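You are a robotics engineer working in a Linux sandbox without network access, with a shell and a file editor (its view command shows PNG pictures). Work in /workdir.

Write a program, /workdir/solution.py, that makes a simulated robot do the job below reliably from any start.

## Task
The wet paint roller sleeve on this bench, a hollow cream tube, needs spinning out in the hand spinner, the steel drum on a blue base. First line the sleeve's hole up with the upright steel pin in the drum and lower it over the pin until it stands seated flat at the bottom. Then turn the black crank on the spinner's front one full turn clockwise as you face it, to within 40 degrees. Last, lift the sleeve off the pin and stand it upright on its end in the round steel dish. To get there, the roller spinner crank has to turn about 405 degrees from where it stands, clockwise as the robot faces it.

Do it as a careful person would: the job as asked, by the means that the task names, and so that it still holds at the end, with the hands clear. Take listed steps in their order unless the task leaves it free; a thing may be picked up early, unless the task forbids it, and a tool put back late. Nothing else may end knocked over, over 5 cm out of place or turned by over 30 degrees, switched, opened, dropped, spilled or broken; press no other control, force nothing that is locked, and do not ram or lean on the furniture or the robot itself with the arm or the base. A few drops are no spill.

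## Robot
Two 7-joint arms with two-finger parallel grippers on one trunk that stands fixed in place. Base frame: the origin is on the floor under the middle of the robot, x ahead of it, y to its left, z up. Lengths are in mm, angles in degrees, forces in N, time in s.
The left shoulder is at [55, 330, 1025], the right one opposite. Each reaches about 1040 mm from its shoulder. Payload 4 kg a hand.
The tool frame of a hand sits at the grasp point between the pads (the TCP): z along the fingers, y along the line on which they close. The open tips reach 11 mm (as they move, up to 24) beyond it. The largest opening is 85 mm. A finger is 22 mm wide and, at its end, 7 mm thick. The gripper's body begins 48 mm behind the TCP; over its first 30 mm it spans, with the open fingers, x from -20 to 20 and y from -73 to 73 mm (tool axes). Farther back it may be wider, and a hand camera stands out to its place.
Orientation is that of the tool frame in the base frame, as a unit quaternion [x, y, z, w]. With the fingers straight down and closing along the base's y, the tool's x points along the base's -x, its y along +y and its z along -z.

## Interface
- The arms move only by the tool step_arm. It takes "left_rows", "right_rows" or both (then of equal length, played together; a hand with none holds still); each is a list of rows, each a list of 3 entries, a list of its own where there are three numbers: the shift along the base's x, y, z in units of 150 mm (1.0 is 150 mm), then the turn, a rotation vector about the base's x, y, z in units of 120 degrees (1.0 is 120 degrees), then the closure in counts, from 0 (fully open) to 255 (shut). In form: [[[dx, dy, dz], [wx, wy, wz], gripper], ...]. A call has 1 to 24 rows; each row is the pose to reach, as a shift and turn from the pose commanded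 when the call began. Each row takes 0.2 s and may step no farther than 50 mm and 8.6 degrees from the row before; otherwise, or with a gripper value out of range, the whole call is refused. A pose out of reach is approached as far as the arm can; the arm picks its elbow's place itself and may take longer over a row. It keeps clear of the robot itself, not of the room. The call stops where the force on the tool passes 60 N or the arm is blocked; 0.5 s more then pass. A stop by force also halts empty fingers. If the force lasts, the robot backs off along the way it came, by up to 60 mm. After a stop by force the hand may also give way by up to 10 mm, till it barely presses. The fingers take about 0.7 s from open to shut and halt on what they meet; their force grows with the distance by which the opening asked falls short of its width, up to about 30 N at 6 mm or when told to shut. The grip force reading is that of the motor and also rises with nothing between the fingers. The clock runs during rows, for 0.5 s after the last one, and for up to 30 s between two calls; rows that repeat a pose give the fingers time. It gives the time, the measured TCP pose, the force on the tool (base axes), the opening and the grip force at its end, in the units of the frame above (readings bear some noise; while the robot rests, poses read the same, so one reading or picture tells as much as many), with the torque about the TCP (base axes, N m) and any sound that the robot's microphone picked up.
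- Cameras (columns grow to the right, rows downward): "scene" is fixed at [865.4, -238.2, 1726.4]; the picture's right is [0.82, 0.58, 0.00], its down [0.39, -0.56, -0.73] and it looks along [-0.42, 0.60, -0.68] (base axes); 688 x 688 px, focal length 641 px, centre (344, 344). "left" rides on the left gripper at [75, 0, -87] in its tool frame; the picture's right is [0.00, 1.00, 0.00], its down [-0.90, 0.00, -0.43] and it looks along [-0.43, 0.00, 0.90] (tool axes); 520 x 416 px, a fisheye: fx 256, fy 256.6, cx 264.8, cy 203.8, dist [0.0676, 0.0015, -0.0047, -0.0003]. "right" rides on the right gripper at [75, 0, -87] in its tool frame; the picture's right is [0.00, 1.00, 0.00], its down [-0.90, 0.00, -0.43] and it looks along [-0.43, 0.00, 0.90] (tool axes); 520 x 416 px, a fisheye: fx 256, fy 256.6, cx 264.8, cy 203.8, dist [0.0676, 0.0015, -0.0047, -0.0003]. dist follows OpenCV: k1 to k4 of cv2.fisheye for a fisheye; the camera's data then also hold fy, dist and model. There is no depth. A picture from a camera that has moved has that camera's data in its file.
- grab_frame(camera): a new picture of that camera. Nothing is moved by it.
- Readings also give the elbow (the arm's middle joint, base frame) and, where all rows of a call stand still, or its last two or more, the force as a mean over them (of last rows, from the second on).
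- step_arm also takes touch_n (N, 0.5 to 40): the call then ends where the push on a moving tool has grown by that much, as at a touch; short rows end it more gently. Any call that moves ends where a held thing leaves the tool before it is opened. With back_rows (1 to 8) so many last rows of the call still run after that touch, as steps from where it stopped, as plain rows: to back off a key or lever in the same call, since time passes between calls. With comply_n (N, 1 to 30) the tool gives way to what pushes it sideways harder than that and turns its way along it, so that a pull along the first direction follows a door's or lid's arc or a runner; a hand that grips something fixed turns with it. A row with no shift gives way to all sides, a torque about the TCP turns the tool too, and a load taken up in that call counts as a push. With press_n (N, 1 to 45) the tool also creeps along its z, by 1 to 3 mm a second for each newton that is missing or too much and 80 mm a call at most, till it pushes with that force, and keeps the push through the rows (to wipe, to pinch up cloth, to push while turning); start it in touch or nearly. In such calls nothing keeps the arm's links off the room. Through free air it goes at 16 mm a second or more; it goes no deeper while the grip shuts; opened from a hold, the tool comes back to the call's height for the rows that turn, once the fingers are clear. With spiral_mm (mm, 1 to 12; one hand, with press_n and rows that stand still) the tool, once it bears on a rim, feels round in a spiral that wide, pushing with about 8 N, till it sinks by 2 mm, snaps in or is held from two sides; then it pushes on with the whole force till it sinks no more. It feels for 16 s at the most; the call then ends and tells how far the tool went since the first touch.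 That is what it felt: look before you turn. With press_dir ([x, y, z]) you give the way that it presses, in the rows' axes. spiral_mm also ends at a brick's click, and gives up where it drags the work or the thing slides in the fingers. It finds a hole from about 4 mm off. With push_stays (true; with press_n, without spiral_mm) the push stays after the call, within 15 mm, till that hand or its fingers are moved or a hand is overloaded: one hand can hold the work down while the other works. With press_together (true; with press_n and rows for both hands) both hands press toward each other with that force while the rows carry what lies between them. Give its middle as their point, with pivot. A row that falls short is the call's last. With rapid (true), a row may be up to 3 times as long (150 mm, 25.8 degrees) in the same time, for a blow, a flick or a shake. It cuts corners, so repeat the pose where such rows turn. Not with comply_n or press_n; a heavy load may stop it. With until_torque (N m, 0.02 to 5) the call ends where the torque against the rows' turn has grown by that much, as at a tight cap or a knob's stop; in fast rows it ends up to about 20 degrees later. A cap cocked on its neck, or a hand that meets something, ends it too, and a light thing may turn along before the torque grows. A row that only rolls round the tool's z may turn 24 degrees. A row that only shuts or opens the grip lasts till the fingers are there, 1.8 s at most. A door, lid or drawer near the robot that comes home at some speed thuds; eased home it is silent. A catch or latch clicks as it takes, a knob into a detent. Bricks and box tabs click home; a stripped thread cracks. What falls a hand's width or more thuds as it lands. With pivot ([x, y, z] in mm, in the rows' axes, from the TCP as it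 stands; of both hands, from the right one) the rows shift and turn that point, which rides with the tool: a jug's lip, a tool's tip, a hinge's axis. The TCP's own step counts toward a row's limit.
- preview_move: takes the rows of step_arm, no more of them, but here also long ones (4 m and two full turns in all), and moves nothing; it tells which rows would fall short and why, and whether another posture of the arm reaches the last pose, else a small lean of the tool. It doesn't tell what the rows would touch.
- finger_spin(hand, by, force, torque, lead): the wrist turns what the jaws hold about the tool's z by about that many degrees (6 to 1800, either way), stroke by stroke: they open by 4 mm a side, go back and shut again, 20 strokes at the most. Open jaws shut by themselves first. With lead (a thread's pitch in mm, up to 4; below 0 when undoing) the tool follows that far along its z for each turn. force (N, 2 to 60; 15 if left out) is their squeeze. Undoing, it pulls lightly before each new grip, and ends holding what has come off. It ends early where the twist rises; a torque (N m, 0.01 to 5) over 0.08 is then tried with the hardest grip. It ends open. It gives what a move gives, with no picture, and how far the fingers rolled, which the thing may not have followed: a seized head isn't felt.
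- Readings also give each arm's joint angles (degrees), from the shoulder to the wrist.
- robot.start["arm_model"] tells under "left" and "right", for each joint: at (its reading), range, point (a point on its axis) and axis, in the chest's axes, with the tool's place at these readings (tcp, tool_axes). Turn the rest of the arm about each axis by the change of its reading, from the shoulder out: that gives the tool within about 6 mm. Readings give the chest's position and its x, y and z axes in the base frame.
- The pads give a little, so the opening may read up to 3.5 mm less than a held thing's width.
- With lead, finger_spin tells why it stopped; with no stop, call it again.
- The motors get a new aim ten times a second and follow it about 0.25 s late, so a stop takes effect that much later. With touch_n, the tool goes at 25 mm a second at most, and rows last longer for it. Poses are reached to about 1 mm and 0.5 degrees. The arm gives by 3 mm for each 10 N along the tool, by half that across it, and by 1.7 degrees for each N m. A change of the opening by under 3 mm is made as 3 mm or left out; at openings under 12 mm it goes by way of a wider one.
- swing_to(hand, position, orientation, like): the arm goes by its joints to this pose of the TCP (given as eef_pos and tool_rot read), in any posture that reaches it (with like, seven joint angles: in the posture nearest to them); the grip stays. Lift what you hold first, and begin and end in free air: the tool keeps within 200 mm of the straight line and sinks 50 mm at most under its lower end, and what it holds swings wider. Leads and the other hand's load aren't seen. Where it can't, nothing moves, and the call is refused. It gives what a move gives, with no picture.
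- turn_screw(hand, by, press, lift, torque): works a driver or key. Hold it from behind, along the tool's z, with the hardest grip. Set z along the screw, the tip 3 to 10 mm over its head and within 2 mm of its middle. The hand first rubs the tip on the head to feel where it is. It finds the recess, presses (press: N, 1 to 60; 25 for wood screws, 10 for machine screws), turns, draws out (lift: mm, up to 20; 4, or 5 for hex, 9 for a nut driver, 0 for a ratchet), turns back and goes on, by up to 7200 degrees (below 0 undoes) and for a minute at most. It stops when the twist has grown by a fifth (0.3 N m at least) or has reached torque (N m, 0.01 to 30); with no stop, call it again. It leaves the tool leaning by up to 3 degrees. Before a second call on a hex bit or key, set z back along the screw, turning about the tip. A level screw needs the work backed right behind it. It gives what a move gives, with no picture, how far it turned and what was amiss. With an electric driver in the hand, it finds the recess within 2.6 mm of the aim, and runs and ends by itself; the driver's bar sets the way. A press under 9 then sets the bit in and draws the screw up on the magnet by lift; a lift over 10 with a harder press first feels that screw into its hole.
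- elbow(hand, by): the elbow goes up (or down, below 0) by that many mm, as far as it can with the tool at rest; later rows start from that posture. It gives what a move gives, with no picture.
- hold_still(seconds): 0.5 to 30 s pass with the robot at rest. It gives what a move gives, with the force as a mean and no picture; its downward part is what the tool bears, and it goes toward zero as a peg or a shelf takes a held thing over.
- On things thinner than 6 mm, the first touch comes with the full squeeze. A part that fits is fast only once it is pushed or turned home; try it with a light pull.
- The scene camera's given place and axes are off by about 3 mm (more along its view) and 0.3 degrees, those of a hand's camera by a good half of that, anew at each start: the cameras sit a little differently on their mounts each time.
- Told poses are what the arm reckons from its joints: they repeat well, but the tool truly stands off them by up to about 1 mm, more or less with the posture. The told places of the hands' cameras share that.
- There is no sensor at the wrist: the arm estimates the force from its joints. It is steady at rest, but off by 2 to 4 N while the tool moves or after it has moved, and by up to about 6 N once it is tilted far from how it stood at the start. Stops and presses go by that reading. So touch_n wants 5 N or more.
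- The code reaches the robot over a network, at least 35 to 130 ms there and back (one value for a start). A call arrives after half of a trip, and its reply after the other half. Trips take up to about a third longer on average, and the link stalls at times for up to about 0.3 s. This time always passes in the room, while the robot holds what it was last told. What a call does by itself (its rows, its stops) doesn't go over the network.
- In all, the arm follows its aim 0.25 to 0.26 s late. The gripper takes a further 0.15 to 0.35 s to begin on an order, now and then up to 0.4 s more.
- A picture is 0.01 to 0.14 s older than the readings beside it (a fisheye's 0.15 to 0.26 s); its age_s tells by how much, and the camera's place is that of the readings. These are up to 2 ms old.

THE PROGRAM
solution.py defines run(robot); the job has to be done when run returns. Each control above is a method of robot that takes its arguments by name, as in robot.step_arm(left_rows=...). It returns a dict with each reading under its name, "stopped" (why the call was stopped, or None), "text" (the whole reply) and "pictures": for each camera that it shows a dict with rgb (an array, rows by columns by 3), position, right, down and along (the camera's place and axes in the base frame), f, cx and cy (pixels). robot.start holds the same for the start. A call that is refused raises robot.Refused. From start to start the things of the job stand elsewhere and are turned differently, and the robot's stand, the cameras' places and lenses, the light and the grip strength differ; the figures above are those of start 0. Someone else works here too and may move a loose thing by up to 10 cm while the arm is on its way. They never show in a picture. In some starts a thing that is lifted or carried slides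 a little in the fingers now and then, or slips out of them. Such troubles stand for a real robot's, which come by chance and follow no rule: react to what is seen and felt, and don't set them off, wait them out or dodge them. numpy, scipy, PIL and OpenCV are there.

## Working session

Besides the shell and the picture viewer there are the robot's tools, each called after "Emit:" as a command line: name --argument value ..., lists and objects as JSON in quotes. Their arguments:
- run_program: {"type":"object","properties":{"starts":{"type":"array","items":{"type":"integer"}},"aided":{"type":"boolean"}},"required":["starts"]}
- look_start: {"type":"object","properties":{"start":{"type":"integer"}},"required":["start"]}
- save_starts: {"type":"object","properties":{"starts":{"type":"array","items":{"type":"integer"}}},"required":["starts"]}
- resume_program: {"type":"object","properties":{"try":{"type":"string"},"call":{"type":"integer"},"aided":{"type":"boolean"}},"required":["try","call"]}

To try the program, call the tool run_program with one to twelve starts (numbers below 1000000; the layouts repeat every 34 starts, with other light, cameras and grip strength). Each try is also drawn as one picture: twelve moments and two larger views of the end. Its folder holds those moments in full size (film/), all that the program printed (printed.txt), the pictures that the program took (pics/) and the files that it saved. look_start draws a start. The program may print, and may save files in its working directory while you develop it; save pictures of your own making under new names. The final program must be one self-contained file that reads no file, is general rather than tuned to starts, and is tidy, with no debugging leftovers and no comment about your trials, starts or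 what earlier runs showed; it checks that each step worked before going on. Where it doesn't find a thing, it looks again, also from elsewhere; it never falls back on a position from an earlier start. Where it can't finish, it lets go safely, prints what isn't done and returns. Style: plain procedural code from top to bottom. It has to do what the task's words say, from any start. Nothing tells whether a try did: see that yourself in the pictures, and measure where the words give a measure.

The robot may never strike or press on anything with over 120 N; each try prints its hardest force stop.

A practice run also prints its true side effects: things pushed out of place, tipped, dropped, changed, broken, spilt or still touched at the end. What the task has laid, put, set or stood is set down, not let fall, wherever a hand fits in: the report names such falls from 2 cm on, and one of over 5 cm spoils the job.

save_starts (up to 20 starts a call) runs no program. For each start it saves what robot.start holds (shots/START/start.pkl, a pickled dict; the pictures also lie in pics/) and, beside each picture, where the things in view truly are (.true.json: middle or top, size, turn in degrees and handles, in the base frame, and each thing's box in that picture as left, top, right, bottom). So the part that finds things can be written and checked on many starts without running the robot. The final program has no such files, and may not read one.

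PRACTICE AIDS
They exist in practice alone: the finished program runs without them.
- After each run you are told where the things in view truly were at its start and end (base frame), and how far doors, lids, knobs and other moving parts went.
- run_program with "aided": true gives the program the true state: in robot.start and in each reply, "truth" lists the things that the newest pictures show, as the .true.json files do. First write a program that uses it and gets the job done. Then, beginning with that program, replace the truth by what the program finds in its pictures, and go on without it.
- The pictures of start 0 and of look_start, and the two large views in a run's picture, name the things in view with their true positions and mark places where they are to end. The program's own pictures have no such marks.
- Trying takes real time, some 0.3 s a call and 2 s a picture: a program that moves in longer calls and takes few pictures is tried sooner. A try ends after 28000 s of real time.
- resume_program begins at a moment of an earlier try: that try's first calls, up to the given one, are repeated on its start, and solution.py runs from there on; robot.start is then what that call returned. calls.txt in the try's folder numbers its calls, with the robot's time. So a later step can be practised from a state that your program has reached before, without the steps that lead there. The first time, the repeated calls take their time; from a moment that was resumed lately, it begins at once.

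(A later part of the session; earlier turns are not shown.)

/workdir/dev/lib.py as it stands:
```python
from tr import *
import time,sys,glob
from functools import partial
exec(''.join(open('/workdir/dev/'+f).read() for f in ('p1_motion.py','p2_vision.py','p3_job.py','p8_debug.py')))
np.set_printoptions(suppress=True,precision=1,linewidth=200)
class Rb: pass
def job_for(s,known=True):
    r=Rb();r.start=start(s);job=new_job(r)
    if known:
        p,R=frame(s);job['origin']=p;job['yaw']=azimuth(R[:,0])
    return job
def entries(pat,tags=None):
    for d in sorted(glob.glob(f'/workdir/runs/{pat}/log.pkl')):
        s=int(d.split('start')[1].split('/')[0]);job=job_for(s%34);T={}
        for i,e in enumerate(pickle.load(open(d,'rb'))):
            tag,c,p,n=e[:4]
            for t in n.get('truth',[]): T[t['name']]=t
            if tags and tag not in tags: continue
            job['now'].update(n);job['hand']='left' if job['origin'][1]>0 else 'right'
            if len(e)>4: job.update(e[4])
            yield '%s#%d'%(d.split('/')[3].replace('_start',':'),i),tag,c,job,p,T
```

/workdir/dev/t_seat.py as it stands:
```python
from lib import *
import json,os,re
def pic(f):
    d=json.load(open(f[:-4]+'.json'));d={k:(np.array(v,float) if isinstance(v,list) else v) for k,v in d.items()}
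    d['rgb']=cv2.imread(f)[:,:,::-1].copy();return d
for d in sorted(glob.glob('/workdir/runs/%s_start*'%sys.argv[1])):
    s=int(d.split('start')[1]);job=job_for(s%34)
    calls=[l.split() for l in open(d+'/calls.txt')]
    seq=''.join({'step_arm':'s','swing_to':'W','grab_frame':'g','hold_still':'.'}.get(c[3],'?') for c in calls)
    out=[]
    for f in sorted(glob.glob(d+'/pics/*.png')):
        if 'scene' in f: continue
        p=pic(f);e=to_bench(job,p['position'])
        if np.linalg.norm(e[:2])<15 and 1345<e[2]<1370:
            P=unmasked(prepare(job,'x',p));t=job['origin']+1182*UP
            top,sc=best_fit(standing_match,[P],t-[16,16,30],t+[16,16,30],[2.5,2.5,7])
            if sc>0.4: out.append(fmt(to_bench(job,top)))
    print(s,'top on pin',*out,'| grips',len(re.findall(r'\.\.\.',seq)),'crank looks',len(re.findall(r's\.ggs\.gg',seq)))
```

View /workdir/dev/v.jpg

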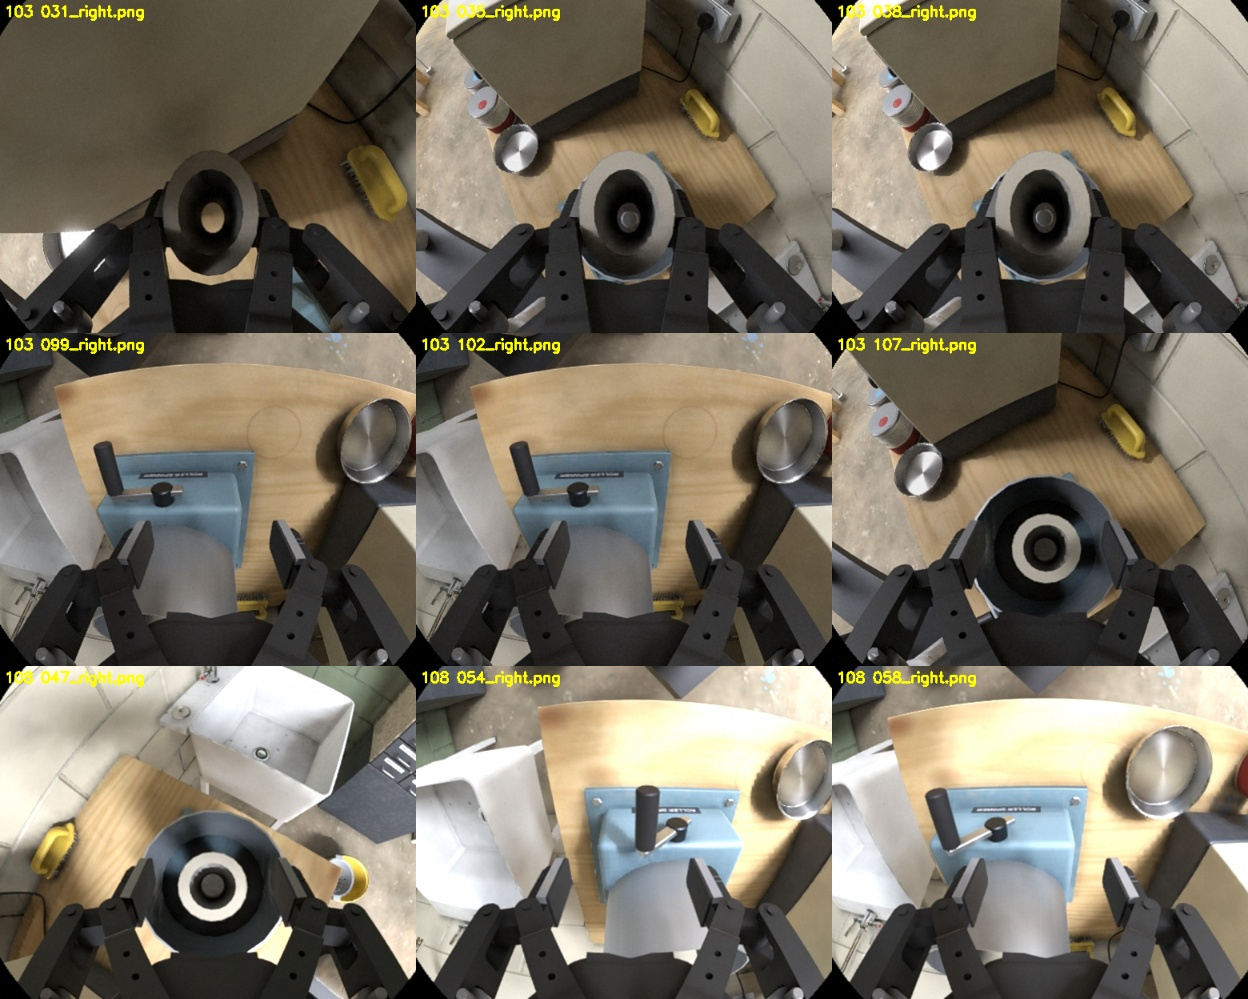

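```bash
cd /workdir/dev; sed -n '39,50p' ../runs/031_start103/calls.txt | tr '\n' ';'; echo; sed -n '59,67p' ../runs/031_start108/calls.txt | tr '\n' ';'; python3 - <<'E'
import cv2,glob,numpy as np
def L(s,a,b): return [f for f in sorted(glob.glob(f'/workdir/runs/031_start{s}/pics/*right.png')) if a<=int(f.split('/')[-1][:3])<=b]
fs=L(103,47,66)[:5]+L(103,114,125)[:2]+L(108,62,75)[:2]
ims=[]
for f in fs:
    im=cv2.imread(f);cv2.putText(im,f[23:26]+' '+f.split('/')[-1],(5,20),0,0.6,(0,255,255),2);ims.append(cv2.resize(im,(416,333)))
while len(ims)%3: ims.append(ims[0]*0)
cv2.imwrite('/workdir/dev/v.jpg',np.vstack([np.hstack(ims[i:i+3]) for i in range(0,len(ims),3)]))
E
```

```text
39 66.4 s step_arm;40 68.3 s step_arm;41 70.6 s step_arm;42 71.6 s hold_still;43 71.7 s grab_frame;44 72.8 s step_arm;45 73.7 s step_arm;46 74.8 s hold_still;47 74.8 s grab_frame;48 75.8 s step_arm;49 76.8 s hold_still;50 76.9 s grab_frame;
59 93.1 s step_arm;60 94.2 s hold_still;61 94.2 s grab_frame;62 94.3 s grab_frame;63 97.8 s step_arm;64 100.0 s step_arm;65 103.5 s step_arm;66 107.7 s step_arm;67 111.8 s step_arm;
```

View /workdir/dev/v.jpg

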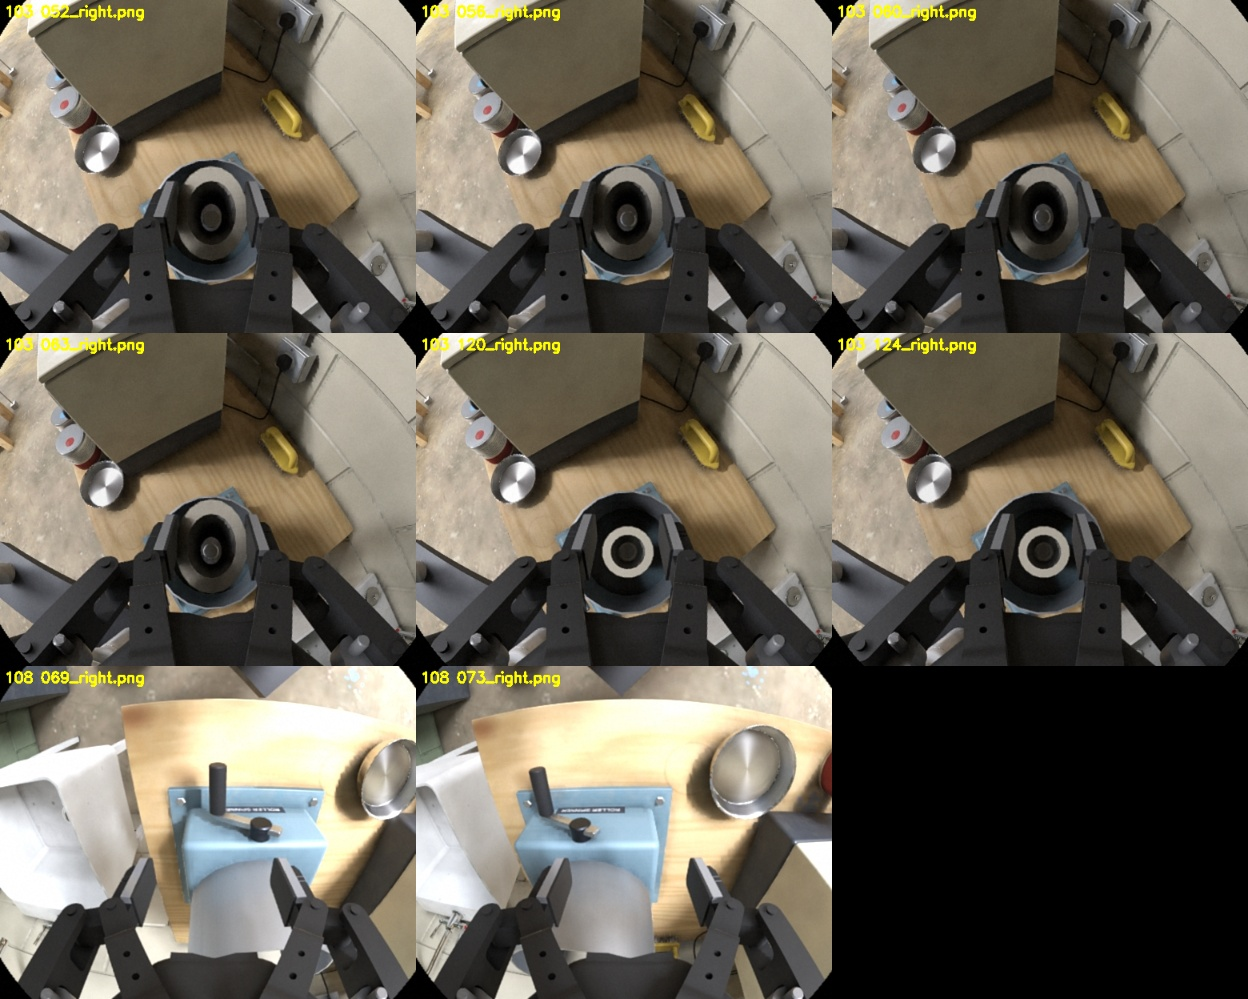

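Emit:
run_program --starts '[114,115,116,117,118,119,120,121,122,123,124]'

```text
start 114: the program ran to its end; ended at 146 s after 100 calls; force stops 0; side effects: none; picture: runs/032_start114/film.png
truly, at the start (base frame, mm): wet roller sleeve middle [632.0, 489.0, 970.0], turned 136.0 degrees; roller spinner spindle floor top [663.0, 295.0, 1002.0], turned -45.0 degrees; roller spinner crank middle [572.0, 171.0, 999.0], turned to -45.0 degrees (shut 0.0, open 360.0); steel parts dish middle [383.0, 339.0, 901.0], turned 117.0 degrees; paint shaker timer dial middle [303.0, 479.0, 1160.0], turned to 0.0 degrees (shut 0.0, open 240.0); paint shaker stop button middle [328.0, 469.0, 1070.0], slid to -0.0 (shut 0.0, open 4.0); paint shaker start button middle [292.0, 504.0, 1070.0], slid to -0.0 (shut 0.0, open 4.0); barn red paint can middle [175.0, 486.0, 941.0], turned -45.0 degrees; paint shaker door middle [162.0, 631.0, 1131.0], turned to 0.0 degrees (shut 0.0, open 110.0); sky blue paint can middle [84.0, 578.0, 941.0], turned -45.0 degrees
truly, at the end (base frame, mm): wet roller sleeve middle [384.0, 341.0, 984.0], turned -116.0 degrees; roller spinner spindle floor top [663.0, 295.0, 1002.0], turned -45.0 degrees; roller spinner crank middle [579.0, 164.0, 979.0], turned to 352.8 degrees (shut 0.0, open 360.0); steel parts dish middle [383.0, 339.0, 901.0], turned 117.0 degrees; paint shaker timer dial middle [303.0, 479.0, 1160.0], turned to 0.0 degrees (shut 0.0, open 240.0); paint shaker stop button middle [328.0, 469.0, 1070.0], slid to -0.0 (shut 0.0, open 4.0); paint shaker start button middle [292.0, 504.0, 1070.0], slid to -0.0 (shut 0.0, open 4.0); roller spinner spindle middle [663.0, 295.0, 1039.0], turned to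 1411.1 degrees (shut 0.0, open 360.0); paint shaker door middle [162.0, 631.0, 1131.0], turned to 0.0 degrees (shut 0.0, open 110.0); barn red paint can middle [175.0, 486.0, 941.0], turned -45.0 degrees; paint shaker handle middle [312.0, 732.0, 1341.0], turned to 0.0 degrees (shut 0.0, open 1440.0)
truly, parts that move: roller spinner crank turns from 0 (shut) to 360 (open) degrees: -45 at the start, -45 to 352.8 on the way, 352.8 at the end; paint shaker timer dial turns from 0 (shut) to 240 (open) degrees: 0 at the start, 0 to 0 on the way, 0 at the end; paint shaker stop button slides from 0 (shut) to 4 (open) mm: -0 at the start, -0 to -0 on the way, -0 at the end; paint shaker start button slides from 0 (shut) to 4 (open) mm: -0 at the start, -0 to -0 on the way, -0 at the end; paint shaker door turns from 0 (shut) to 110 (open) degrees: 0 at the start, 0 to 0 on the way, 0 at the end; roller spinner spindle turns from 0 (shut) to 360 (open) degrees: -180 at the start, -180 to 1411.1 on the way, 1411.1 at the end; paint shaker cradle slides from -12 (shut) to 12 (open) mm: -0 at the start, -0 to -0 on the way, -0 at the end; paint shaker handle turns from 0 (shut) to 1440 (open) degrees: 0 at the start, 0 to 0 on the way, 0 at the end
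Done.

start 115: the program ran to its end; ended at 146 s after 100 calls; force stops 0; side effects: none; picture: runs/032_start115/film.png
truly, at the start (base frame, mm): wet roller sleeve middle [745.0, -420.0, 970.0], turned -9.0 degrees; roller spinner spindle floor top [508.0, -592.0, 1002.0], turned -135.0 degrees; roller spinner crank middle [384.0, -502.0, 999.0], turned to -45.0 degrees (shut 0.0, open 360.0); steel parts dish middle [567.0, -278.0, 901.0], turned -174.0 degrees; roller spinner spindle middle [508.0, -592.0, 1039.0], turned to -180.0 degrees (shut 0.0, open 360.0); paint shaker timer dial middle [692.0, -232.0, 1160.0], turned to 0.0 degrees (shut 0.0, open 240.0); barn red paint can middle [699.0, -104.0, 941.0], turned -135.0 degrees
truly, at the end (base frame, mm): wet roller sleeve middle [567.0, -278.0, 984.0], turned 172.0 degrees; roller spinner spindle floor top [508.0, -592.0, 1002.0], turned -135.0 degrees; roller spinner crank middle [377.0, -508.0, 981.0], turned to 349.1 degrees (shut 0.0, open 360.0); steel parts dish middle [567.0, -278.0, 901.0], turned -174.0 degrees; paint shaker timer dial middle [692.0, -232.0, 1160.0], turned to 0.0 degrees (shut 0.0, open 240.0); paint shaker stop button middle [681.0, -257.0, 1070.0], slid to -0.0 (shut 0.0, open 4.0); paint shaker start button middle [717.0, -221.0, 1070.0], slid to -0.0 (shut 0.0, open 4.0); paint shaker door middle [843.0, -91.0, 1131.0], turned to 0.0 degrees (shut 0.0, open 110.0); barn red paint can middle [699.0, -104.0, 941.0], turned -135.0 degrees; roller spinner spindle middle [508.0, -592.0, 1039.0], turned to 1396.6 degrees (shut 0.0, open 360.0); paint shaker cradle middle [971.0, -214.0, 1084.0], slid to -0.0 (shut -12.0, open 12.0); sky blue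 paint can middle [791.0, -12.0, 941.0], turned -135.0 degrees
truly, parts that move: roller spinner crank turns from 0 (shut) to 360 (open) degrees: -45 at the start, -45.7 to 349.1 on the way, 349.1 at the end; roller spinner spindle turns from 0 (shut) to 360 (open) degrees: -180 at the start, -182.8 to 1396.6 on the way, 1396.6 at the end; paint shaker timer dial turns from 0 (shut) to 240 (open) degrees: 0 at the start, 0 to 0 on the way, 0 at the end; paint shaker cradle slides from -12 (shut) to 12 (open) mm: -0 at the start, -0 to -0 on the way, -0 at the end; paint shaker door turns from 0 (shut) to 110 (open) degrees: 0 at the start, 0 to 0 on the way, 0 at the end; paint shaker stop button slides from 0 (shut) to 4 (open) mm: -0 at the start, -0 to -0 on the way, -0 at the end; paint shaker handle turns from 0 (shut) to 1440 (open) degrees: 0 at the start, 0 to 0 on the way, 0 at the end; paint shaker start button slides from 0 (shut) to 4 (open) mm: -0 at the start, -0 to -0 on the way, -0 at the end
Done.

start 116: the program ran to its end; ended at 159 s after 100 calls; force stops 0; side effects: none; picture: runs/032_start116/film.png
truly, at the start (base frame, mm): wet roller sleeve middle [529.0, -584.0, 970.0], turned -45.0 degrees; roller spinner crank middle [136.0, -608.0, 999.0], turned to -45.0 degrees (shut 0.0, open 360.0); steel parts dish middle [348.0, -478.0, 901.0], turned -39.0 degrees; paint shaker timer dial middle [444.0, -338.0, 1160.0], turned to 0.0 degrees (shut 0.0, open 240.0); paint shaker stop button middle [434.0, -363.0, 1070.0], slid to -0.0 (shut 0.0, open 4.0); paint shaker start button middle [469.0, -327.0, 1070.0], slid to -0.0 (shut 0.0, open 4.0); paint shaker door middle [596.0, -197.0, 1131.0], turned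 to 0.0 degrees (shut 0.0, open 110.0); sky blue paint can middle [543.0, -119.0, 941.0], turned -135.0 degrees; barn red paint can middle [451.0, -211.0, 941.0], turned -135.0 degrees; roller spinner spindle middle [260.0, -699.0, 1039.0], turned to -180.0 degrees (shut 0.0, open 360.0)
truly, at the end (base frame, mm): wet roller sleeve middle [350.0, -480.0, 984.0], turned 171.0 degrees; roller spinner spindle floor top [260.0, -699.0, 1002.0], turned -135.0 degrees; roller spinner crank middle [129.0, -614.0, 979.0], turned to 353.2 degrees (shut 0.0, open 360.0); steel parts dish middle [348.0, -478.0, 901.0], turned -39.0 degrees; paint shaker timer dial middle [444.0, -338.0, 1160.0], turned to 0.0 degrees (shut 0.0, open 240.0); paint shaker stop button middle [434.0, -363.0, 1070.0], slid to -0.0 (shut 0.0, open 4.0); paint shaker start button middle [469.0, -327.0, 1070.0], slid to -0.0 (shut 0.0, open 4.0); roller spinner spindle middle [260.0, -699.0, 1039.0], turned to 1412.7 degrees (shut 0.0, open 360.0); paint shaker door middle [596.0, -197.0, 1131.0], turned to 0.0 degrees (shut 0.0, open 110.0); paint shaker handle middle [697.0, -347.0, 1341.0], turned to 0.0 degrees (shut 0.0, open 1440.0); barn red paint can middle [451.0, -211.0, 941.0], turned -135.0 degrees; paint shaker clamp plate middle [723.0, -320.0, 1177.0], slid to 0.0 (shut 0.0, open 50.0); paint shaker cradle middle [723.0, -320.0, 1084.0], slid to -0.0 (shut -12.0, open 12.0)
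truly, parts that move: roller spinner crank turns from 0 (shut) to 360 (open) degrees: -45 at the start, -45 to 353.2 on the way, 353.2 at the end; paint shaker timer dial turns from 0 (shut) to 240 (open) degrees: 0 at the start, 0 to 0 on the way, 0 at the end; paint shaker stop button slides from 0 (shut) to 4 (open) mm: -0 at the start, -0 to -0 on the way, -0 at the end; paint shaker start button slides from 0 (shut) to 4 (open) mm: -0 at the start, -0 to -0 on the way, -0 at the end; paint shaker door turns from 0 (shut) to 110 (open) degrees: 0 at the start, 0 to 0 on the way, 0 at the end; roller spinner spindle turns from 0 (shut) to 360 (open) degrees: -180 at the start, -180 to 1412.7 on the way, 1412.7 at the end; paint shaker handle turns from 0 (shut) to 1440 (open) degrees: 0 at the start, 0 to 0 on the way, 0 at the end; paint shaker clamp plate slides from 0 (shut) to 50 (open) mm: 0 at the start, 0 to 0 on the way, 0 at the end
Done.

start 117: the program ran to its end; ended at 154 s after 100 calls; force stops 0; side effects: none; picture: runs/032_start117/film.png
truly, at the start (base frame, mm): wet roller sleeve middle [50.0, 822.0, 970.0], turned -3.0 degrees; roller spinner spindle floor top [210.0, 728.0, 1002.0], turned 0.0 degrees; roller spinner crank middle [233.0, 576.0, 999.0], turned to -45.0 degrees (shut 0.0, open 360.0); steel parts dish middle [7.0, 588.0, 901.0], turned 0.0 degrees; roller spinner spindle middle [210.0, 728.0, 1039.0], turned to -180.0 degrees (shut 0.0, open 360.0)
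truly, at the end (base frame, mm): wet roller sleeve middle [8.0, 591.0, 984.0], turned 105.0 degrees; roller spinner spindle floor top [210.0, 728.0, 1002.0], turned 0.0 degrees; roller spinner crank middle [243.0, 576.0, 981.0], turned to 350.1 degrees (shut 0.0, open 360.0); steel parts dish middle [7.0, 588.0, 901.0], turned 0.0 degrees; roller spinner spindle middle [210.0, 728.0, 1039.0], turned to 1400.4 degrees (shut 0.0, open 360.0); paint shaker door middle [-382.0, 611.0, 1131.0], turned to 0.0 degrees (shut 0.0, open 110.0); barn red paint can middle [-270.0, 518.0, 941.0], turned 0.0 degrees
truly, parts that move: roller spinner crank turns from 0 (shut) to 360 (open) degrees: -45 at the start, -45.1 to 351.3 on the way, 350.1 at the end; roller spinner spindle turns from 0 (shut) to 360 (open) degrees: -180 at the start, -180.2 to 1405 on the way, 1400.4 at the end; paint shaker timer dial turns from 0 (shut) to 240 (open) degrees: 0 at the start, 0 to 0 on the way, 0 at the end; paint shaker stop button slides from 0 (shut) to 4 (open) mm: -0 at the start, -0 to -0 on the way, -0 at the end; paint shaker start button slides from 0 (shut) to 4 (open) mm: -0 at the start, -0 to -0 on the way, -0 at the end; paint shaker door turns from 0 (shut) to 110 (open) degrees: 0 at the start, 0 to 0 on the way, 0 at the end
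Done.

start 118: the program ran to its end; ended at 156 s after 110 calls; force stops 0; side effects: none; picture: runs/032_start118/film.png
truly, at the start (base frame, mm): wet roller sleeve middle [123.0, 873.0, 970.0], turned -180.0 degrees; roller spinner spindle floor top [410.0, 728.0, 1002.0], turned 0.0 degrees; roller spinner crank middle [434.0, 576.0, 999.0], turned to -45.0 degrees (shut 0.0, open 360.0); steel parts dish middle [196.0, 552.0, 901.0], turned 140.0 degrees; paint shaker stop button middle [50.0, 613.0, 1070.0], slid to -0.0 (shut 0.0, open 4.0); roller spinner spindle middle [410.0, 728.0, 1039.0], turned to -180.0 degrees (shut 0.0, open 360.0)
truly, at the end (base frame, mm): wet roller sleeve middle [198.0, 552.0, 984.0], turned -120.0 degrees; roller spinner crank middle [443.0, 576.0, 980.0], turned to 351.0 degrees (shut 0.0, open 360.0); steel parts dish middle [196.0, 552.0, 901.0], turned 140.0 degrees; paint shaker timer dial middle [25.0, 603.0, 1160.0], turned to 0.0 degrees (shut 0.0, open 240.0); paint shaker stop button middle [50.0, 613.0, 1070.0], slid to -0.0 (shut 0.0, open 4.0); paint shaker start button middle [0.0, 613.0, 1070.0], slid to -0.0 (shut 0.0, open 4.0); roller spinner spindle middle [410.0, 728.0, 1039.0], turned to 1404.0 degrees (shut 0.0, open 360.0); barn red paint can middle [-70.0, 518.0, 941.0], turned 0.0 degrees; paint shaker door middle [-182.0, 611.0, 1131.0], turned to 0.0 degrees (shut 0.0, open 110.0)
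truly, parts that move: roller spinner crank turns from 0 (shut) to 360 (open) degrees: -45 at the start, -45.4 to 352 on the way, 351 at the end; paint shaker stop button slides from 0 (shut) to 4 (open) mm: -0 at the start, -0 to -0 on the way, -0 at the end; roller spinner spindle turns from 0 (shut) to 360 (open) degrees: -180 at the start, -181.7 to 1408.1 on the way, 1404 at the end; paint shaker timer dial turns from 0 (shut) to 240 (open) degrees: 0 at the start, 0 to 0 on the way, 0 at the end; paint shaker door turns from 0 (shut) to 110 (open) degrees: 0 at the start, 0 to 0 on the way, 0 at the end; paint shaker start button slides from 0 (shut) to 4 (open) mm: -0 at the start, -0 to -0 on the way, -0 at the end
Done.

start 119: the program ran to its end; ended at 197 s after 134 calls; force stops 0; side effects: none; picture: runs/032_start119/film.png
truly, at the start (base frame, mm): wet roller sleeve middle [583.0, 597.0, 970.0], turned -65.0 degrees; roller spinner spindle floor top [663.0, 295.0, 1002.0], turned -45.0 degrees; roller spinner crank middle [572.0, 171.0, 999.0], turned to -45.0 degrees (shut 0.0, open 360.0); steel parts dish middle [389.0, 361.0, 901.0], turned -22.0 degrees; paint shaker timer dial middle [303.0, 479.0, 1160.0], turned to 0.0 degrees (shut 0.0, open 240.0); paint shaker stop button middle [328.0, 469.0, 1070.0], slid to -0.0 (shut 0.0, open 4.0); paint shaker start button middle [292.0, 504.0, 1070.0], slid to -0.0 (shut 0.0, open 4.0); paint shaker door middle [162.0, 631.0, 1131.0], turned to 0.0 degrees (shut 0.0, open 110.0); barn red paint can middle [175.0, 486.0, 941.0], turned -45.0 degrees; paint shaker handle middle [312.0, 732.0, 1341.0], turned to 0.0 degrees (shut 0.0, open 1440.0); roller spinner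 spindle middle [663.0, 295.0, 1039.0], turned to -180.0 degrees (shut 0.0, open 360.0); paint shaker clamp plate middle [285.0, 759.0, 1177.0], slid to 0.0 (shut 0.0, open 50.0); sky blue paint can middle [84.0, 578.0, 941.0], turned -45.0 degrees
truly, at the end (base frame, mm): wet roller sleeve middle [390.0, 360.0, 984.0], turned -96.0 degrees; roller spinner spindle floor top [663.0, 295.0, 1002.0], turned -45.0 degrees; roller spinner crank middle [579.0, 165.0, 981.0], turned to 349.7 degrees (shut 0.0, open 360.0); steel parts dish middle [389.0, 361.0, 901.0], turned -22.0 degrees; paint shaker timer dial middle [303.0, 479.0, 1160.0], turned to 0.0 degrees (shut 0.0, open 240.0); paint shaker stop button middle [328.0, 469.0, 1070.0], slid to -0.0 (shut 0.0, open 4.0); paint shaker start button middle [292.0, 504.0, 1070.0], slid to -0.0 (shut 0.0, open 4.0); roller spinner spindle middle [663.0, 295.0, 1039.0], turned to 1398.7 degrees (shut 0.0, open 360.0); paint shaker door middle [162.0, 631.0, 1131.0], turned to 0.0 degrees (shut 0.0, open 110.0); barn red paint can middle [175.0, 486.0, 941.0], turned -45.0 degrees; paint shaker handle middle [312.0, 732.0, 1341.0], turned to 0.0 degrees (shut 0.0, open 1440.0); paint shaker cradle middle [285.0, 759.0, 1084.0], slid to -0.0 (shut -12.0, open 12.0)
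truly, parts that move: roller spinner crank turns from 0 (shut) to 360 (open) degrees: -45 at the start, -45.1 to 350.8 on the way, 349.7 at the end; paint shaker timer dial turns from 0 (shut) to 240 (open) degrees: 0 at the start, 0 to 0 on the way, 0 at the end; paint shaker stop button slides from 0 (shut) to 4 (open) mm: -0 at the start, -0 to -0 on the way, -0 at the end; paint shaker start button slides from 0 (shut) to 4 (open) mm: -0 at the start, -0 to -0 on the way, -0 at the end; paint shaker door turns from 0 (shut) to 110 (open) degrees: 0 at the start, 0 to 0 on the way, 0 at the end; paint shaker handle turns from 0 (shut) to 1440 (open) degrees: 0 at the start, 0 to 0 on the way, 0 at the end; roller spinner spindle turns from 0 (shut) to 360 (open) degrees: -180 at the start, -180.4 to 1403.3 on the way, 1398.7 at the end; paint shaker clamp plate slides from 0 (shut) to 50 (open) mm: 0 at the start, 0 to 0 on the way, 0 at the end
Done.

start 120: the program ran to its end; ended at 143 s after 96 calls; force stops 0; side effects: none; picture: runs/032_start120/film.png
truly, at the start (base frame, mm): wet roller sleeve middle [737.0, 31.0, 970.0], turned 55.0 degrees; roller spinner spindle floor top [678.0, -260.0, 1002.0], turned -90.0 degrees; roller spinner crank middle [526.0, -284.0, 999.0], turned to -45.0 degrees (shut 0.0, open 360.0); steel parts dish middle [527.0, -5.0, 901.0], turned 143.0 degrees; paint shaker timer dial middle [553.0, 125.0, 1160.0], turned to 0.0 degrees (shut 0.0, open 240.0); paint shaker stop button middle [563.0, 100.0, 1070.0], slid to -0.0 (shut 0.0, open 4.0); paint shaker door middle [561.0, 332.0, 1131.0], turned to 0.0 degrees (shut 0.0, open 110.0); barn red paint can middle [468.0, 220.0, 941.0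], turned -90.0 degrees; roller spinner spindle middle [678.0, -260.0, 1039.0], turned to -180.0 degrees (shut 0.0, open 360.0); paint shaker clamp plate middle [738.0, 335.0, 1177.0], slid to 0.0 (shut 0.0, open 50.0); sky blue paint can middle [468.0, 350.0, 941.0], turned -90.0 degrees; paint shaker cradle middle [738.0, 335.0, 1084.0], slid to -0.0 (shut -12.0, open 12.0)
truly, at the end (base frame, mm): wet roller sleeve middle [530.0, -4.0, 984.0], turned -164.0 degrees; roller spinner spindle floor top [678.0, -260.0, 1002.0], turned -90.0 degrees; roller spinner crank middle [526.0, -293.0, 980.0], turned to 350.8 degrees (shut 0.0, open 360.0); steel parts dish middle [527.0, -5.0, 901.0], turned 143.0 degrees; paint shaker timer dial middle [553.0, 125.0, 1160.0], turned to 0.0 degrees (shut 0.0, open 240.0); paint shaker stop button middle [563.0, 100.0, 1070.0], slid to -0.0 (shut 0.0, open 4.0); paint shaker start button middle [563.0, 150.0, 1070.0], slid to -0.0 (shut 0.0, open 4.0); paint shaker door middle [561.0, 332.0, 1131.0], turned to 0.0 degrees (shut 0.0, open 110.0); barn red paint can middle [468.0, 220.0, 941.0], turned -90.0 degrees; sky blue paint can middle [468.0, 350.0, 941.0], turned -90.0 degrees; roller spinner spindle middle [678.0, -260.0, 1039.0], turned to 1403.2 degrees (shut 0.0, open 360.0); paint shaker cradle middle [738.0, 335.0, 1084.0], slid to -0.0 (shut -12.0, open 12.0)
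truly, parts that move: roller spinner crank turns from 0 (shut) to 360 (open) degrees: -45 at the start, -45 to 350.8 on the way, 350.8 at the end; paint shaker timer dial turns from 0 (shut) to 240 (open) degrees: 0 at the start, 0 to 0 on the way, 0 at the end; paint shaker stop button slides from 0 (shut) to 4 (open) mm: -0 at the start, -0 to -0 on the way, -0 at the end; paint shaker door turns from 0 (shut) to 110 (open) degrees: 0 at the start, 0 to 0 on the way, 0 at the end; roller spinner spindle turns from 0 (shut) to 360 (open) degrees: -180 at the start, -180 to 1403.2 on the way, 1403.2 at the end; paint shaker clamp plate slides from 0 (shut) to 50 (open) mm: 0 at the start, 0 to 0 on the way, 0 at the end; paint shaker cradle slides from -12 (shut) to 12 (open) mm: -0 at the start, -0 to -0 on the way, -0 at the end; paint shaker start button slides from 0 (shut) to 4 (open) mm: -0 at the start, -0 to -0 on the way, -0 at the end
Done.

start 121: the program ran to its end; ended at 154 s after 104 calls; force stops 0; side effects: none; picture: runs/032_start121/film.png
truly, at the start (base frame, mm): wet roller sleeve middle [508.0, -519.0, 970.0], turned -180.0 degrees; roller spinner spindle floor top [296.0, -663.0, 1002.0], turned -135.0 degrees; roller spinner crank middle [171.0, -572.0, 999.0], turned to -45.0 degrees (shut 0.0, open 360.0); steel parts dish middle [354.0, -373.0, 901.0], turned -56.0 degrees; paint shaker timer dial middle [480.0, -302.0, 1160.0], turned to 0.0 degrees (shut 0.0, open 240.0); paint shaker stop button middle [469.0, -327.0, 1070.0], slid to -0.0 (shut 0.0, open 4.0); roller spinner spindle middle [296.0, -663.0, 1039.0], turned to -180.0 degrees (shut 0.0, open 360.0); paint shaker start button middle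 [504.0, -292.0, 1070.0], slid to -0.0 (shut 0.0, open 4.0); paint shaker door middle [631.0, -162.0, 1131.0], turned to 0.0 degrees (shut 0.0, open 110.0); barn red paint can middle [487.0, -175.0, 941.0], turned -135.0 degrees; sky blue paint can middle [578.0, -83.0, 941.0], turned -135.0 degrees
truly, at the end (base frame, mm): wet roller sleeve middle [357.0, -372.0, 984.0], turned -52.0 degrees; roller spinner crank middle [165.0, -579.0, 981.0], turned to 350.2 degrees (shut 0.0, open 360.0); steel parts dish middle [354.0, -373.0, 901.0], turned -56.0 degrees; paint shaker timer dial middle [480.0, -302.0, 1160.0], turned to 0.0 degrees (shut 0.0, open 240.0); paint shaker stop button middle [469.0, -327.0, 1070.0], slid to -0.0 (shut 0.0, open 4.0); paint shaker start button middle [504.0, -292.0, 1070.0], slid to -0.0 (shut 0.0, open 4.0); roller spinner spindle middle [296.0, -663.0, 1039.0], turned to 1401.0 degrees (shut 0.0, open 360.0); paint shaker door middle [631.0, -162.0, 1131.0], turned to 0.0 degrees (shut 0.0, open 110.0); barn red paint can middle [487.0, -175.0, 941.0], turned -135.0 degrees; paint shaker clamp plate middle [759.0, -285.0, 1177.0], slid to 0.0 (shut 0.0, open 50.0); paint shaker cradle middle [759.0, -285.0, 1084.0], slid to -0.0 (shut -12.0, open 12.0)
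truly, parts that move: roller spinner crank turns from 0 (shut) to 360 (open) degrees: -45 at the start, -45.1 to 350.8 on the way, 350.2 at the end; paint shaker timer dial turns from 0 (shut) to 240 (open) degrees: 0 at the start, 0 to 0 on the way, 0 at the end; paint shaker stop button slides from 0 (shut) to 4 (open) mm: -0 at the start, -0 to -0 on the way, -0 at the end; roller spinner spindle turns from 0 (shut) to 360 (open) degrees: -180 at the start, -180.5 to 1403.4 on the way, 1401 at the end; paint shaker start button slides from 0 (shut) to 4 (open) mm: -0 at the start, -0 to -0 on the way, -0 at the end; paint shaker door turns from 0 (shut) to 110 (open) degrees: 0 at the start, 0 to 0 on the way, 0 at the end; paint shaker cradle slides from -12 (shut) to 12 (open) mm: -0 at the start, -0 to -0 on the way, -0 at the end; paint shaker clamp plate slides from 0 (shut) to 50 (open) mm: 0 at the start, 0 to 0 on the way, 0 at the end
Done.

start 122: the program ran to its end; ended at 174 s after 124 calls; force stops 0; side effects: none; picture: runs/032_start122/film.png
truly, at the start (base frame, mm): wet roller sleeve middle [893.0, -79.0, 970.0], turned -71.0 degrees; roller spinner crank middle [526.0, -284.0, 999.0], turned to -45.0 degrees (shut 0.0, open 360.0); steel parts dish middle [501.0, -57.0, 901.0], turned -148.0 degrees; paint shaker timer dial middle [553.0, 125.0, 1160.0], turned to 0.0 degrees (shut 0.0, open 240.0); paint shaker stop button middle [563.0, 100.0, 1070.0], slid to -0.0 (shut 0.0, open 4.0); paint shaker start button middle [563.0, 150.0, 1070.0], slid to -0.0 (shut 0.0, open 4.0); barn red paint can middle [468.0, 220.0, 941.0], turned -90.0 degrees; paint shaker door middle [561.0, 332.0, 1131.0], turned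 to 0.0 degrees (shut 0.0, open 110.0); roller spinner spindle middle [678.0, -260.0, 1039.0], turned to -180.0 degrees (shut 0.0, open 360.0); sky blue paint can middle [468.0, 350.0, 941.0], turned -90.0 degrees
truly, at the end (base frame, mm): wet roller sleeve middle [504.0, -57.0, 984.0], turned 8.0 degrees; roller spinner spindle floor top [678.0, -260.0, 1002.0], turned -90.0 degrees; roller spinner crank middle [526.0, -293.0, 982.0], turned to 348.5 degrees (shut 0.0, open 360.0); steel parts dish middle [501.0, -57.0, 901.0], turned -148.0 degrees; paint shaker timer dial middle [553.0, 125.0, 1160.0], turned to 0.0 degrees (shut 0.0, open 240.0); paint shaker stop button middle [563.0, 100.0, 1070.0], slid to -0.0 (shut 0.0, open 4.0); paint shaker start button middle [563.0, 150.0, 1070.0], slid to -0.0 (shut 0.0, open 4.0); paint shaker door middle [561.0, 332.0, 1131.0], turned to 0.0 degrees (shut 0.0, open 110.0); barn red paint can middle [468.0, 220.0, 941.0], turned -90.0 degrees; roller spinner spindle middle [678.0, -260.0, 1039.0], turned to 1394.2 degrees (shut 0.0, open 360.0); sky blue paint can middle [468.0, 350.0, 941.0], turned -90.0 degrees
truly, parts that move: roller spinner crank turns from 0 (shut) to 360 (open) degrees: -45 at the start, -46.3 to 348.9 on the way, 348.5 at the end; paint shaker timer dial turns from 0 (shut) to 240 (open) degrees: 0 at the start, 0 to 0 on the way, 0 at the end; paint shaker stop button slides from 0 (shut) to 4 (open) mm: -0 at the start, -0 to -0 on the way, -0 at the end; paint shaker start button slides from 0 (shut) to 4 (open) mm: -0 at the start, -0 to -0 on the way, -0 at the end; paint shaker door turns from 0 (shut) to 110 (open) degrees: 0 at the start, 0 to 0 on the way, 0 at the end; roller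 spinner spindle turns from 0 (shut) to 360 (open) degrees: -180 at the start, -185.4 to 1395.6 on the way, 1394.2 at the end; paint shaker cradle slides from -12 (shut) to 12 (open) mm: -0 at the start, -0 to -0 on the way, -0 at the end; paint shaker clamp plate slides from 0 (shut) to 50 (open) mm: 0 at the start, 0 to 0 on the way, 0 at the end
Done.

start 123: the program ran to its end; ended at 172 s after 111 calls; force stops 0; side effects: none; picture: runs/032_start123/film.png
truly, at the start (base frame, mm): wet roller sleeve middle [721.0, 512.0, 970.0], turned -128.0 degrees; roller spinner spindle floor top [593.0, 366.0, 1002.0], turned -45.0 degrees; roller spinner crank middle [502.0, 242.0, 999.0], turned to -45.0 degrees (shut 0.0, open 360.0); steel parts dish middle [418.0, 525.0, 901.0], turned -145.0 degrees; paint shaker timer dial middle [232.0, 550.0, 1160.0], turned to 0.0 degrees (shut 0.0, open 240.0); paint shaker stop button middle [257.0, 540.0, 1070.0], slid to -0.0 (shut 0.0, open 4.0); paint shaker start button middle [222.0, 575.0, 1070.0], slid to -0.0 (shut 0.0, open 4.0); roller spinner spindle middle [593.0, 366.0, 1039.0], turned to -180.0 degrees (shut 0.0, open 360.0); barn red paint can middle [105.0, 557.0, 941.0], turned -45.0 degrees; paint shaker door middle [91.0, 702.0, 1131.0], turned to 0.0 degrees (shut 0.0, open 110.0); paint shaker handle middle [241.0, 802.0, 1341.0], turned to 0.0 degrees (shut 0.0, open 1440.0)
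truly, at the end (base frame, mm): wet roller sleeve middle [418.0, 527.0, 984.0], turned 57.0 degrees; roller spinner spindle floor top [593.0, 366.0, 1002.0], turned -45.0 degrees; roller spinner crank middle [508.0, 235.0, 979.0], turned to 353.1 degrees (shut 0.0, open 360.0); steel parts dish middle [418.0, 525.0, 901.0], turned -145.0 degrees; paint shaker timer dial middle [232.0, 550.0, 1160.0], turned to 0.0 degrees (shut 0.0, open 240.0); paint shaker stop button middle [257.0, 540.0, 1070.0], slid to -0.0 (shut 0.0, open 4.0); paint shaker start button middle [222.0, 575.0, 1070.0], slid to -0.0 (shut 0.0, open 4.0); roller spinner spindle middle [593.0, 366.0, 1039.0], turned to 1412.6 degrees (shut 0.0, open 360.0); paint shaker handle middle [241.0, 802.0, 1341.0], turned to 0.0 degrees (shut 0.0, open 1440.0); paint shaker door middle [91.0, 702.0, 1131.0], turned to 0.0 degrees (shut 0.0, open 110.0); paint shaker plug middle [666.0, 821.0, 1140.0], turned -45.0 degrees; paint shaker cradle middle [214.0, 829.0, 1084.0], slid to -0.0 (shut -12.0, open 12.0); barn red paint can middle [105.0, 557.0, 941.0], turned -45.0 degrees
truly, parts that move: roller spinner crank turns from 0 (shut) to 360 (open) degrees: -45 at the start, -45 to 353.2 on the way, 353.1 at the end; paint shaker timer dial turns from 0 (shut) to 240 (open) degrees: 0 at the start, 0 to 0 on the way, 0 at the end; paint shaker stop button slides from 0 (shut) to 4 (open) mm: -0 at the start, -0 to -0 on the way, -0 at the end; paint shaker start button slides from 0 (shut) to 4 (open) mm: -0 at the start, -0 to -0 on the way, -0 at the end; roller spinner spindle turns from 0 (shut) to 360 (open) degrees: -180 at the start, -180 to 1412.7 on the way, 1412.6 at the end; paint shaker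 door turns from 0 (shut) to 110 (open) degrees: 0 at the start, 0 to 0 on the way, 0 at the end; paint shaker handle turns from 0 (shut) to 1440 (open) degrees: 0 at the start, 0 to 0 on the way, 0 at the end; paint shaker cradle slides from -12 (shut) to 12 (open) mm: -0 at the start, -0 to -0 on the way, -0 at the end
Done.

start 124: the program ran to its end; ended at 147 s after 100 calls; force stops 0; side effects: none; picture: runs/032_start124/film.png
truly, at the start (base frame, mm): wet roller sleeve middle [542.0, -679.0, 970.0], turned 170.0 degrees; roller spinner spindle floor top [331.0, -628.0, 1002.0], turned -135.0 degrees; roller spinner crank middle [207.0, -537.0, 999.0], turned to -45.0 degrees (shut 0.0, open 360.0); steel parts dish middle [408.0, -394.0, 901.0], turned -178.0 degrees; paint shaker timer dial middle [515.0, -267.0, 1160.0], turned to 0.0 degrees (shut 0.0, open 240.0); paint shaker stop button middle [504.0, -292.0, 1070.0], slid to -0.0 (shut 0.0, open 4.0); roller spinner spindle middle [331.0, -628.0, 1039.0], turned to -180.0 degrees (shut 0.0, open 360.0); paint shaker start button middle [540.0, -257.0, 1070.0], slid to -0.0 (shut 0.0, open 4.0); paint shaker door middle [667.0, -126.0, 1131.0], turned to 0.0 degrees (shut 0.0, open 110.0); barn red paint can middle [522.0, -140.0, 941.0], turned -135.0 degrees; sky blue paint can middle [614.0, -48.0, 941.0], turned -135.0 degrees
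truly, at the end (base frame, mm): wet roller sleeve middle [411.0, -394.0, 984.0], turned -55.0 degrees; roller spinner spindle floor top [331.0, -628.0, 1002.0], turned -135.0 degrees; roller spinner crank middle [200.0, -543.0, 981.0], turned to 349.2 degrees (shut 0.0, open 360.0); steel parts dish middle [408.0, -394.0, 901.0], turned -178.0 degrees; paint shaker timer dial middle [515.0, -267.0, 1160.0], turned to 0.0 degrees (shut 0.0, open 240.0); paint shaker stop button middle [504.0, -292.0, 1070.0], slid to -0.0 (shut 0.0, open 4.0); paint shaker start button middle [540.0, -257.0, 1070.0], slid to -0.0 (shut 0.0, open 4.0); roller spinner spindle middle [331.0, -628.0, 1039.0], turned to 1396.7 degrees (shut 0.0, open 360.0); paint shaker door middle [667.0, -126.0, 1131.0], turned to 0.0 degrees (shut 0.0, open 110.0); paint shaker handle middle [767.0, -276.0, 1341.0], turned to 0.0 degrees (shut 0.0, open 1440.0); barn red paint can middle [522.0, -140.0, 941.0], turned -135.0 degrees; paint shaker clamp plate middle [794.0, -249.0, 1177.0], slid to 0.0 (shut 0.0, open 50.0); paint shaker cradle middle [794.0, -249.0, 1084.0], slid to -0.0 (shut -12.0, open 12.0)
truly, parts that move: roller spinner crank turns from 0 (shut) to 360 (open) degrees: -45 at the start, -45 to 349.3 on the way, 349.2 at the end; paint shaker timer dial turns from 0 (shut) to 240 (open) degrees: 0 at the start, 0 to 0 on the way, 0 at the end; paint shaker stop button slides from 0 (shut) to 4 (open) mm: -0 at the start, -0 to -0 on the way, -0 at the end; roller spinner spindle turns from 0 (shut) to 360 (open) degrees: -180 at the start, -180 to 1397 on the way, 1396.7 at the end; paint shaker start button slides from 0 (shut) to 4 (open) mm: -0 at the start, -0 to -0 on the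 way, -0 at the end; paint shaker door turns from 0 (shut) to 110 (open) degrees: 0 at the start, 0 to 0 on the way, 0 at the end; paint shaker cradle slides from -12 (shut) to 12 (open) mm: -0 at the start, -0 to -0 on the way, -0 at the end; paint shaker clamp plate slides from 0 (shut) to 50 (open) mm: 0 at the start, 0 to 0 on the way, 0 at the end
Done.
```

```bash
cd /workdir/dev; python3 t_seat.py 032
```

```text
114 top on pin [0.3 -1.8 1182.2] [1.8 -3.7 1180.4] | grips 2 crank looks 2
115 top on pin [0.9 2.1 1185.0] | grips 2 crank looks 2
116 top on pin [-2.8 2.0 1185.0] [2.1 2.5 1185.2] | grips 2 crank looks 2
117 top on pin [-0.9 1.6 1180.2] [0.1 -0.0 1180.0] | grips 2 crank looks 2
118 top on pin [-0.0 -1.1 1182.2] | grips 2 crank looks 2
119 top on pin [-0.7 1.4 1184.3] [-1.6 -1.3 1183.7] [0.2 0.8 1183.9] | grips 3 crank looks 2
120 top on pin [0.6 1.0 1183.7] [1.2 1.9 1185.0] | grips 2 crank looks 2
121 top on pin [-1.0 -1.6 1181.3] [-0.1 -1.6 1182.2] | grips 2 crank looks 2
122 top on pin [0.0 -0.4 1183.8] [-0.4 1.3 1183.9] | grips 3 crank looks 2
123 top on pin [0.2 -0.5 1179.6] | grips 2 crank looks 2
124 top on pin [0.8 2.1 1185.0] [0.9 1.2 1183.9] | grips 2 crank looks 2
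```

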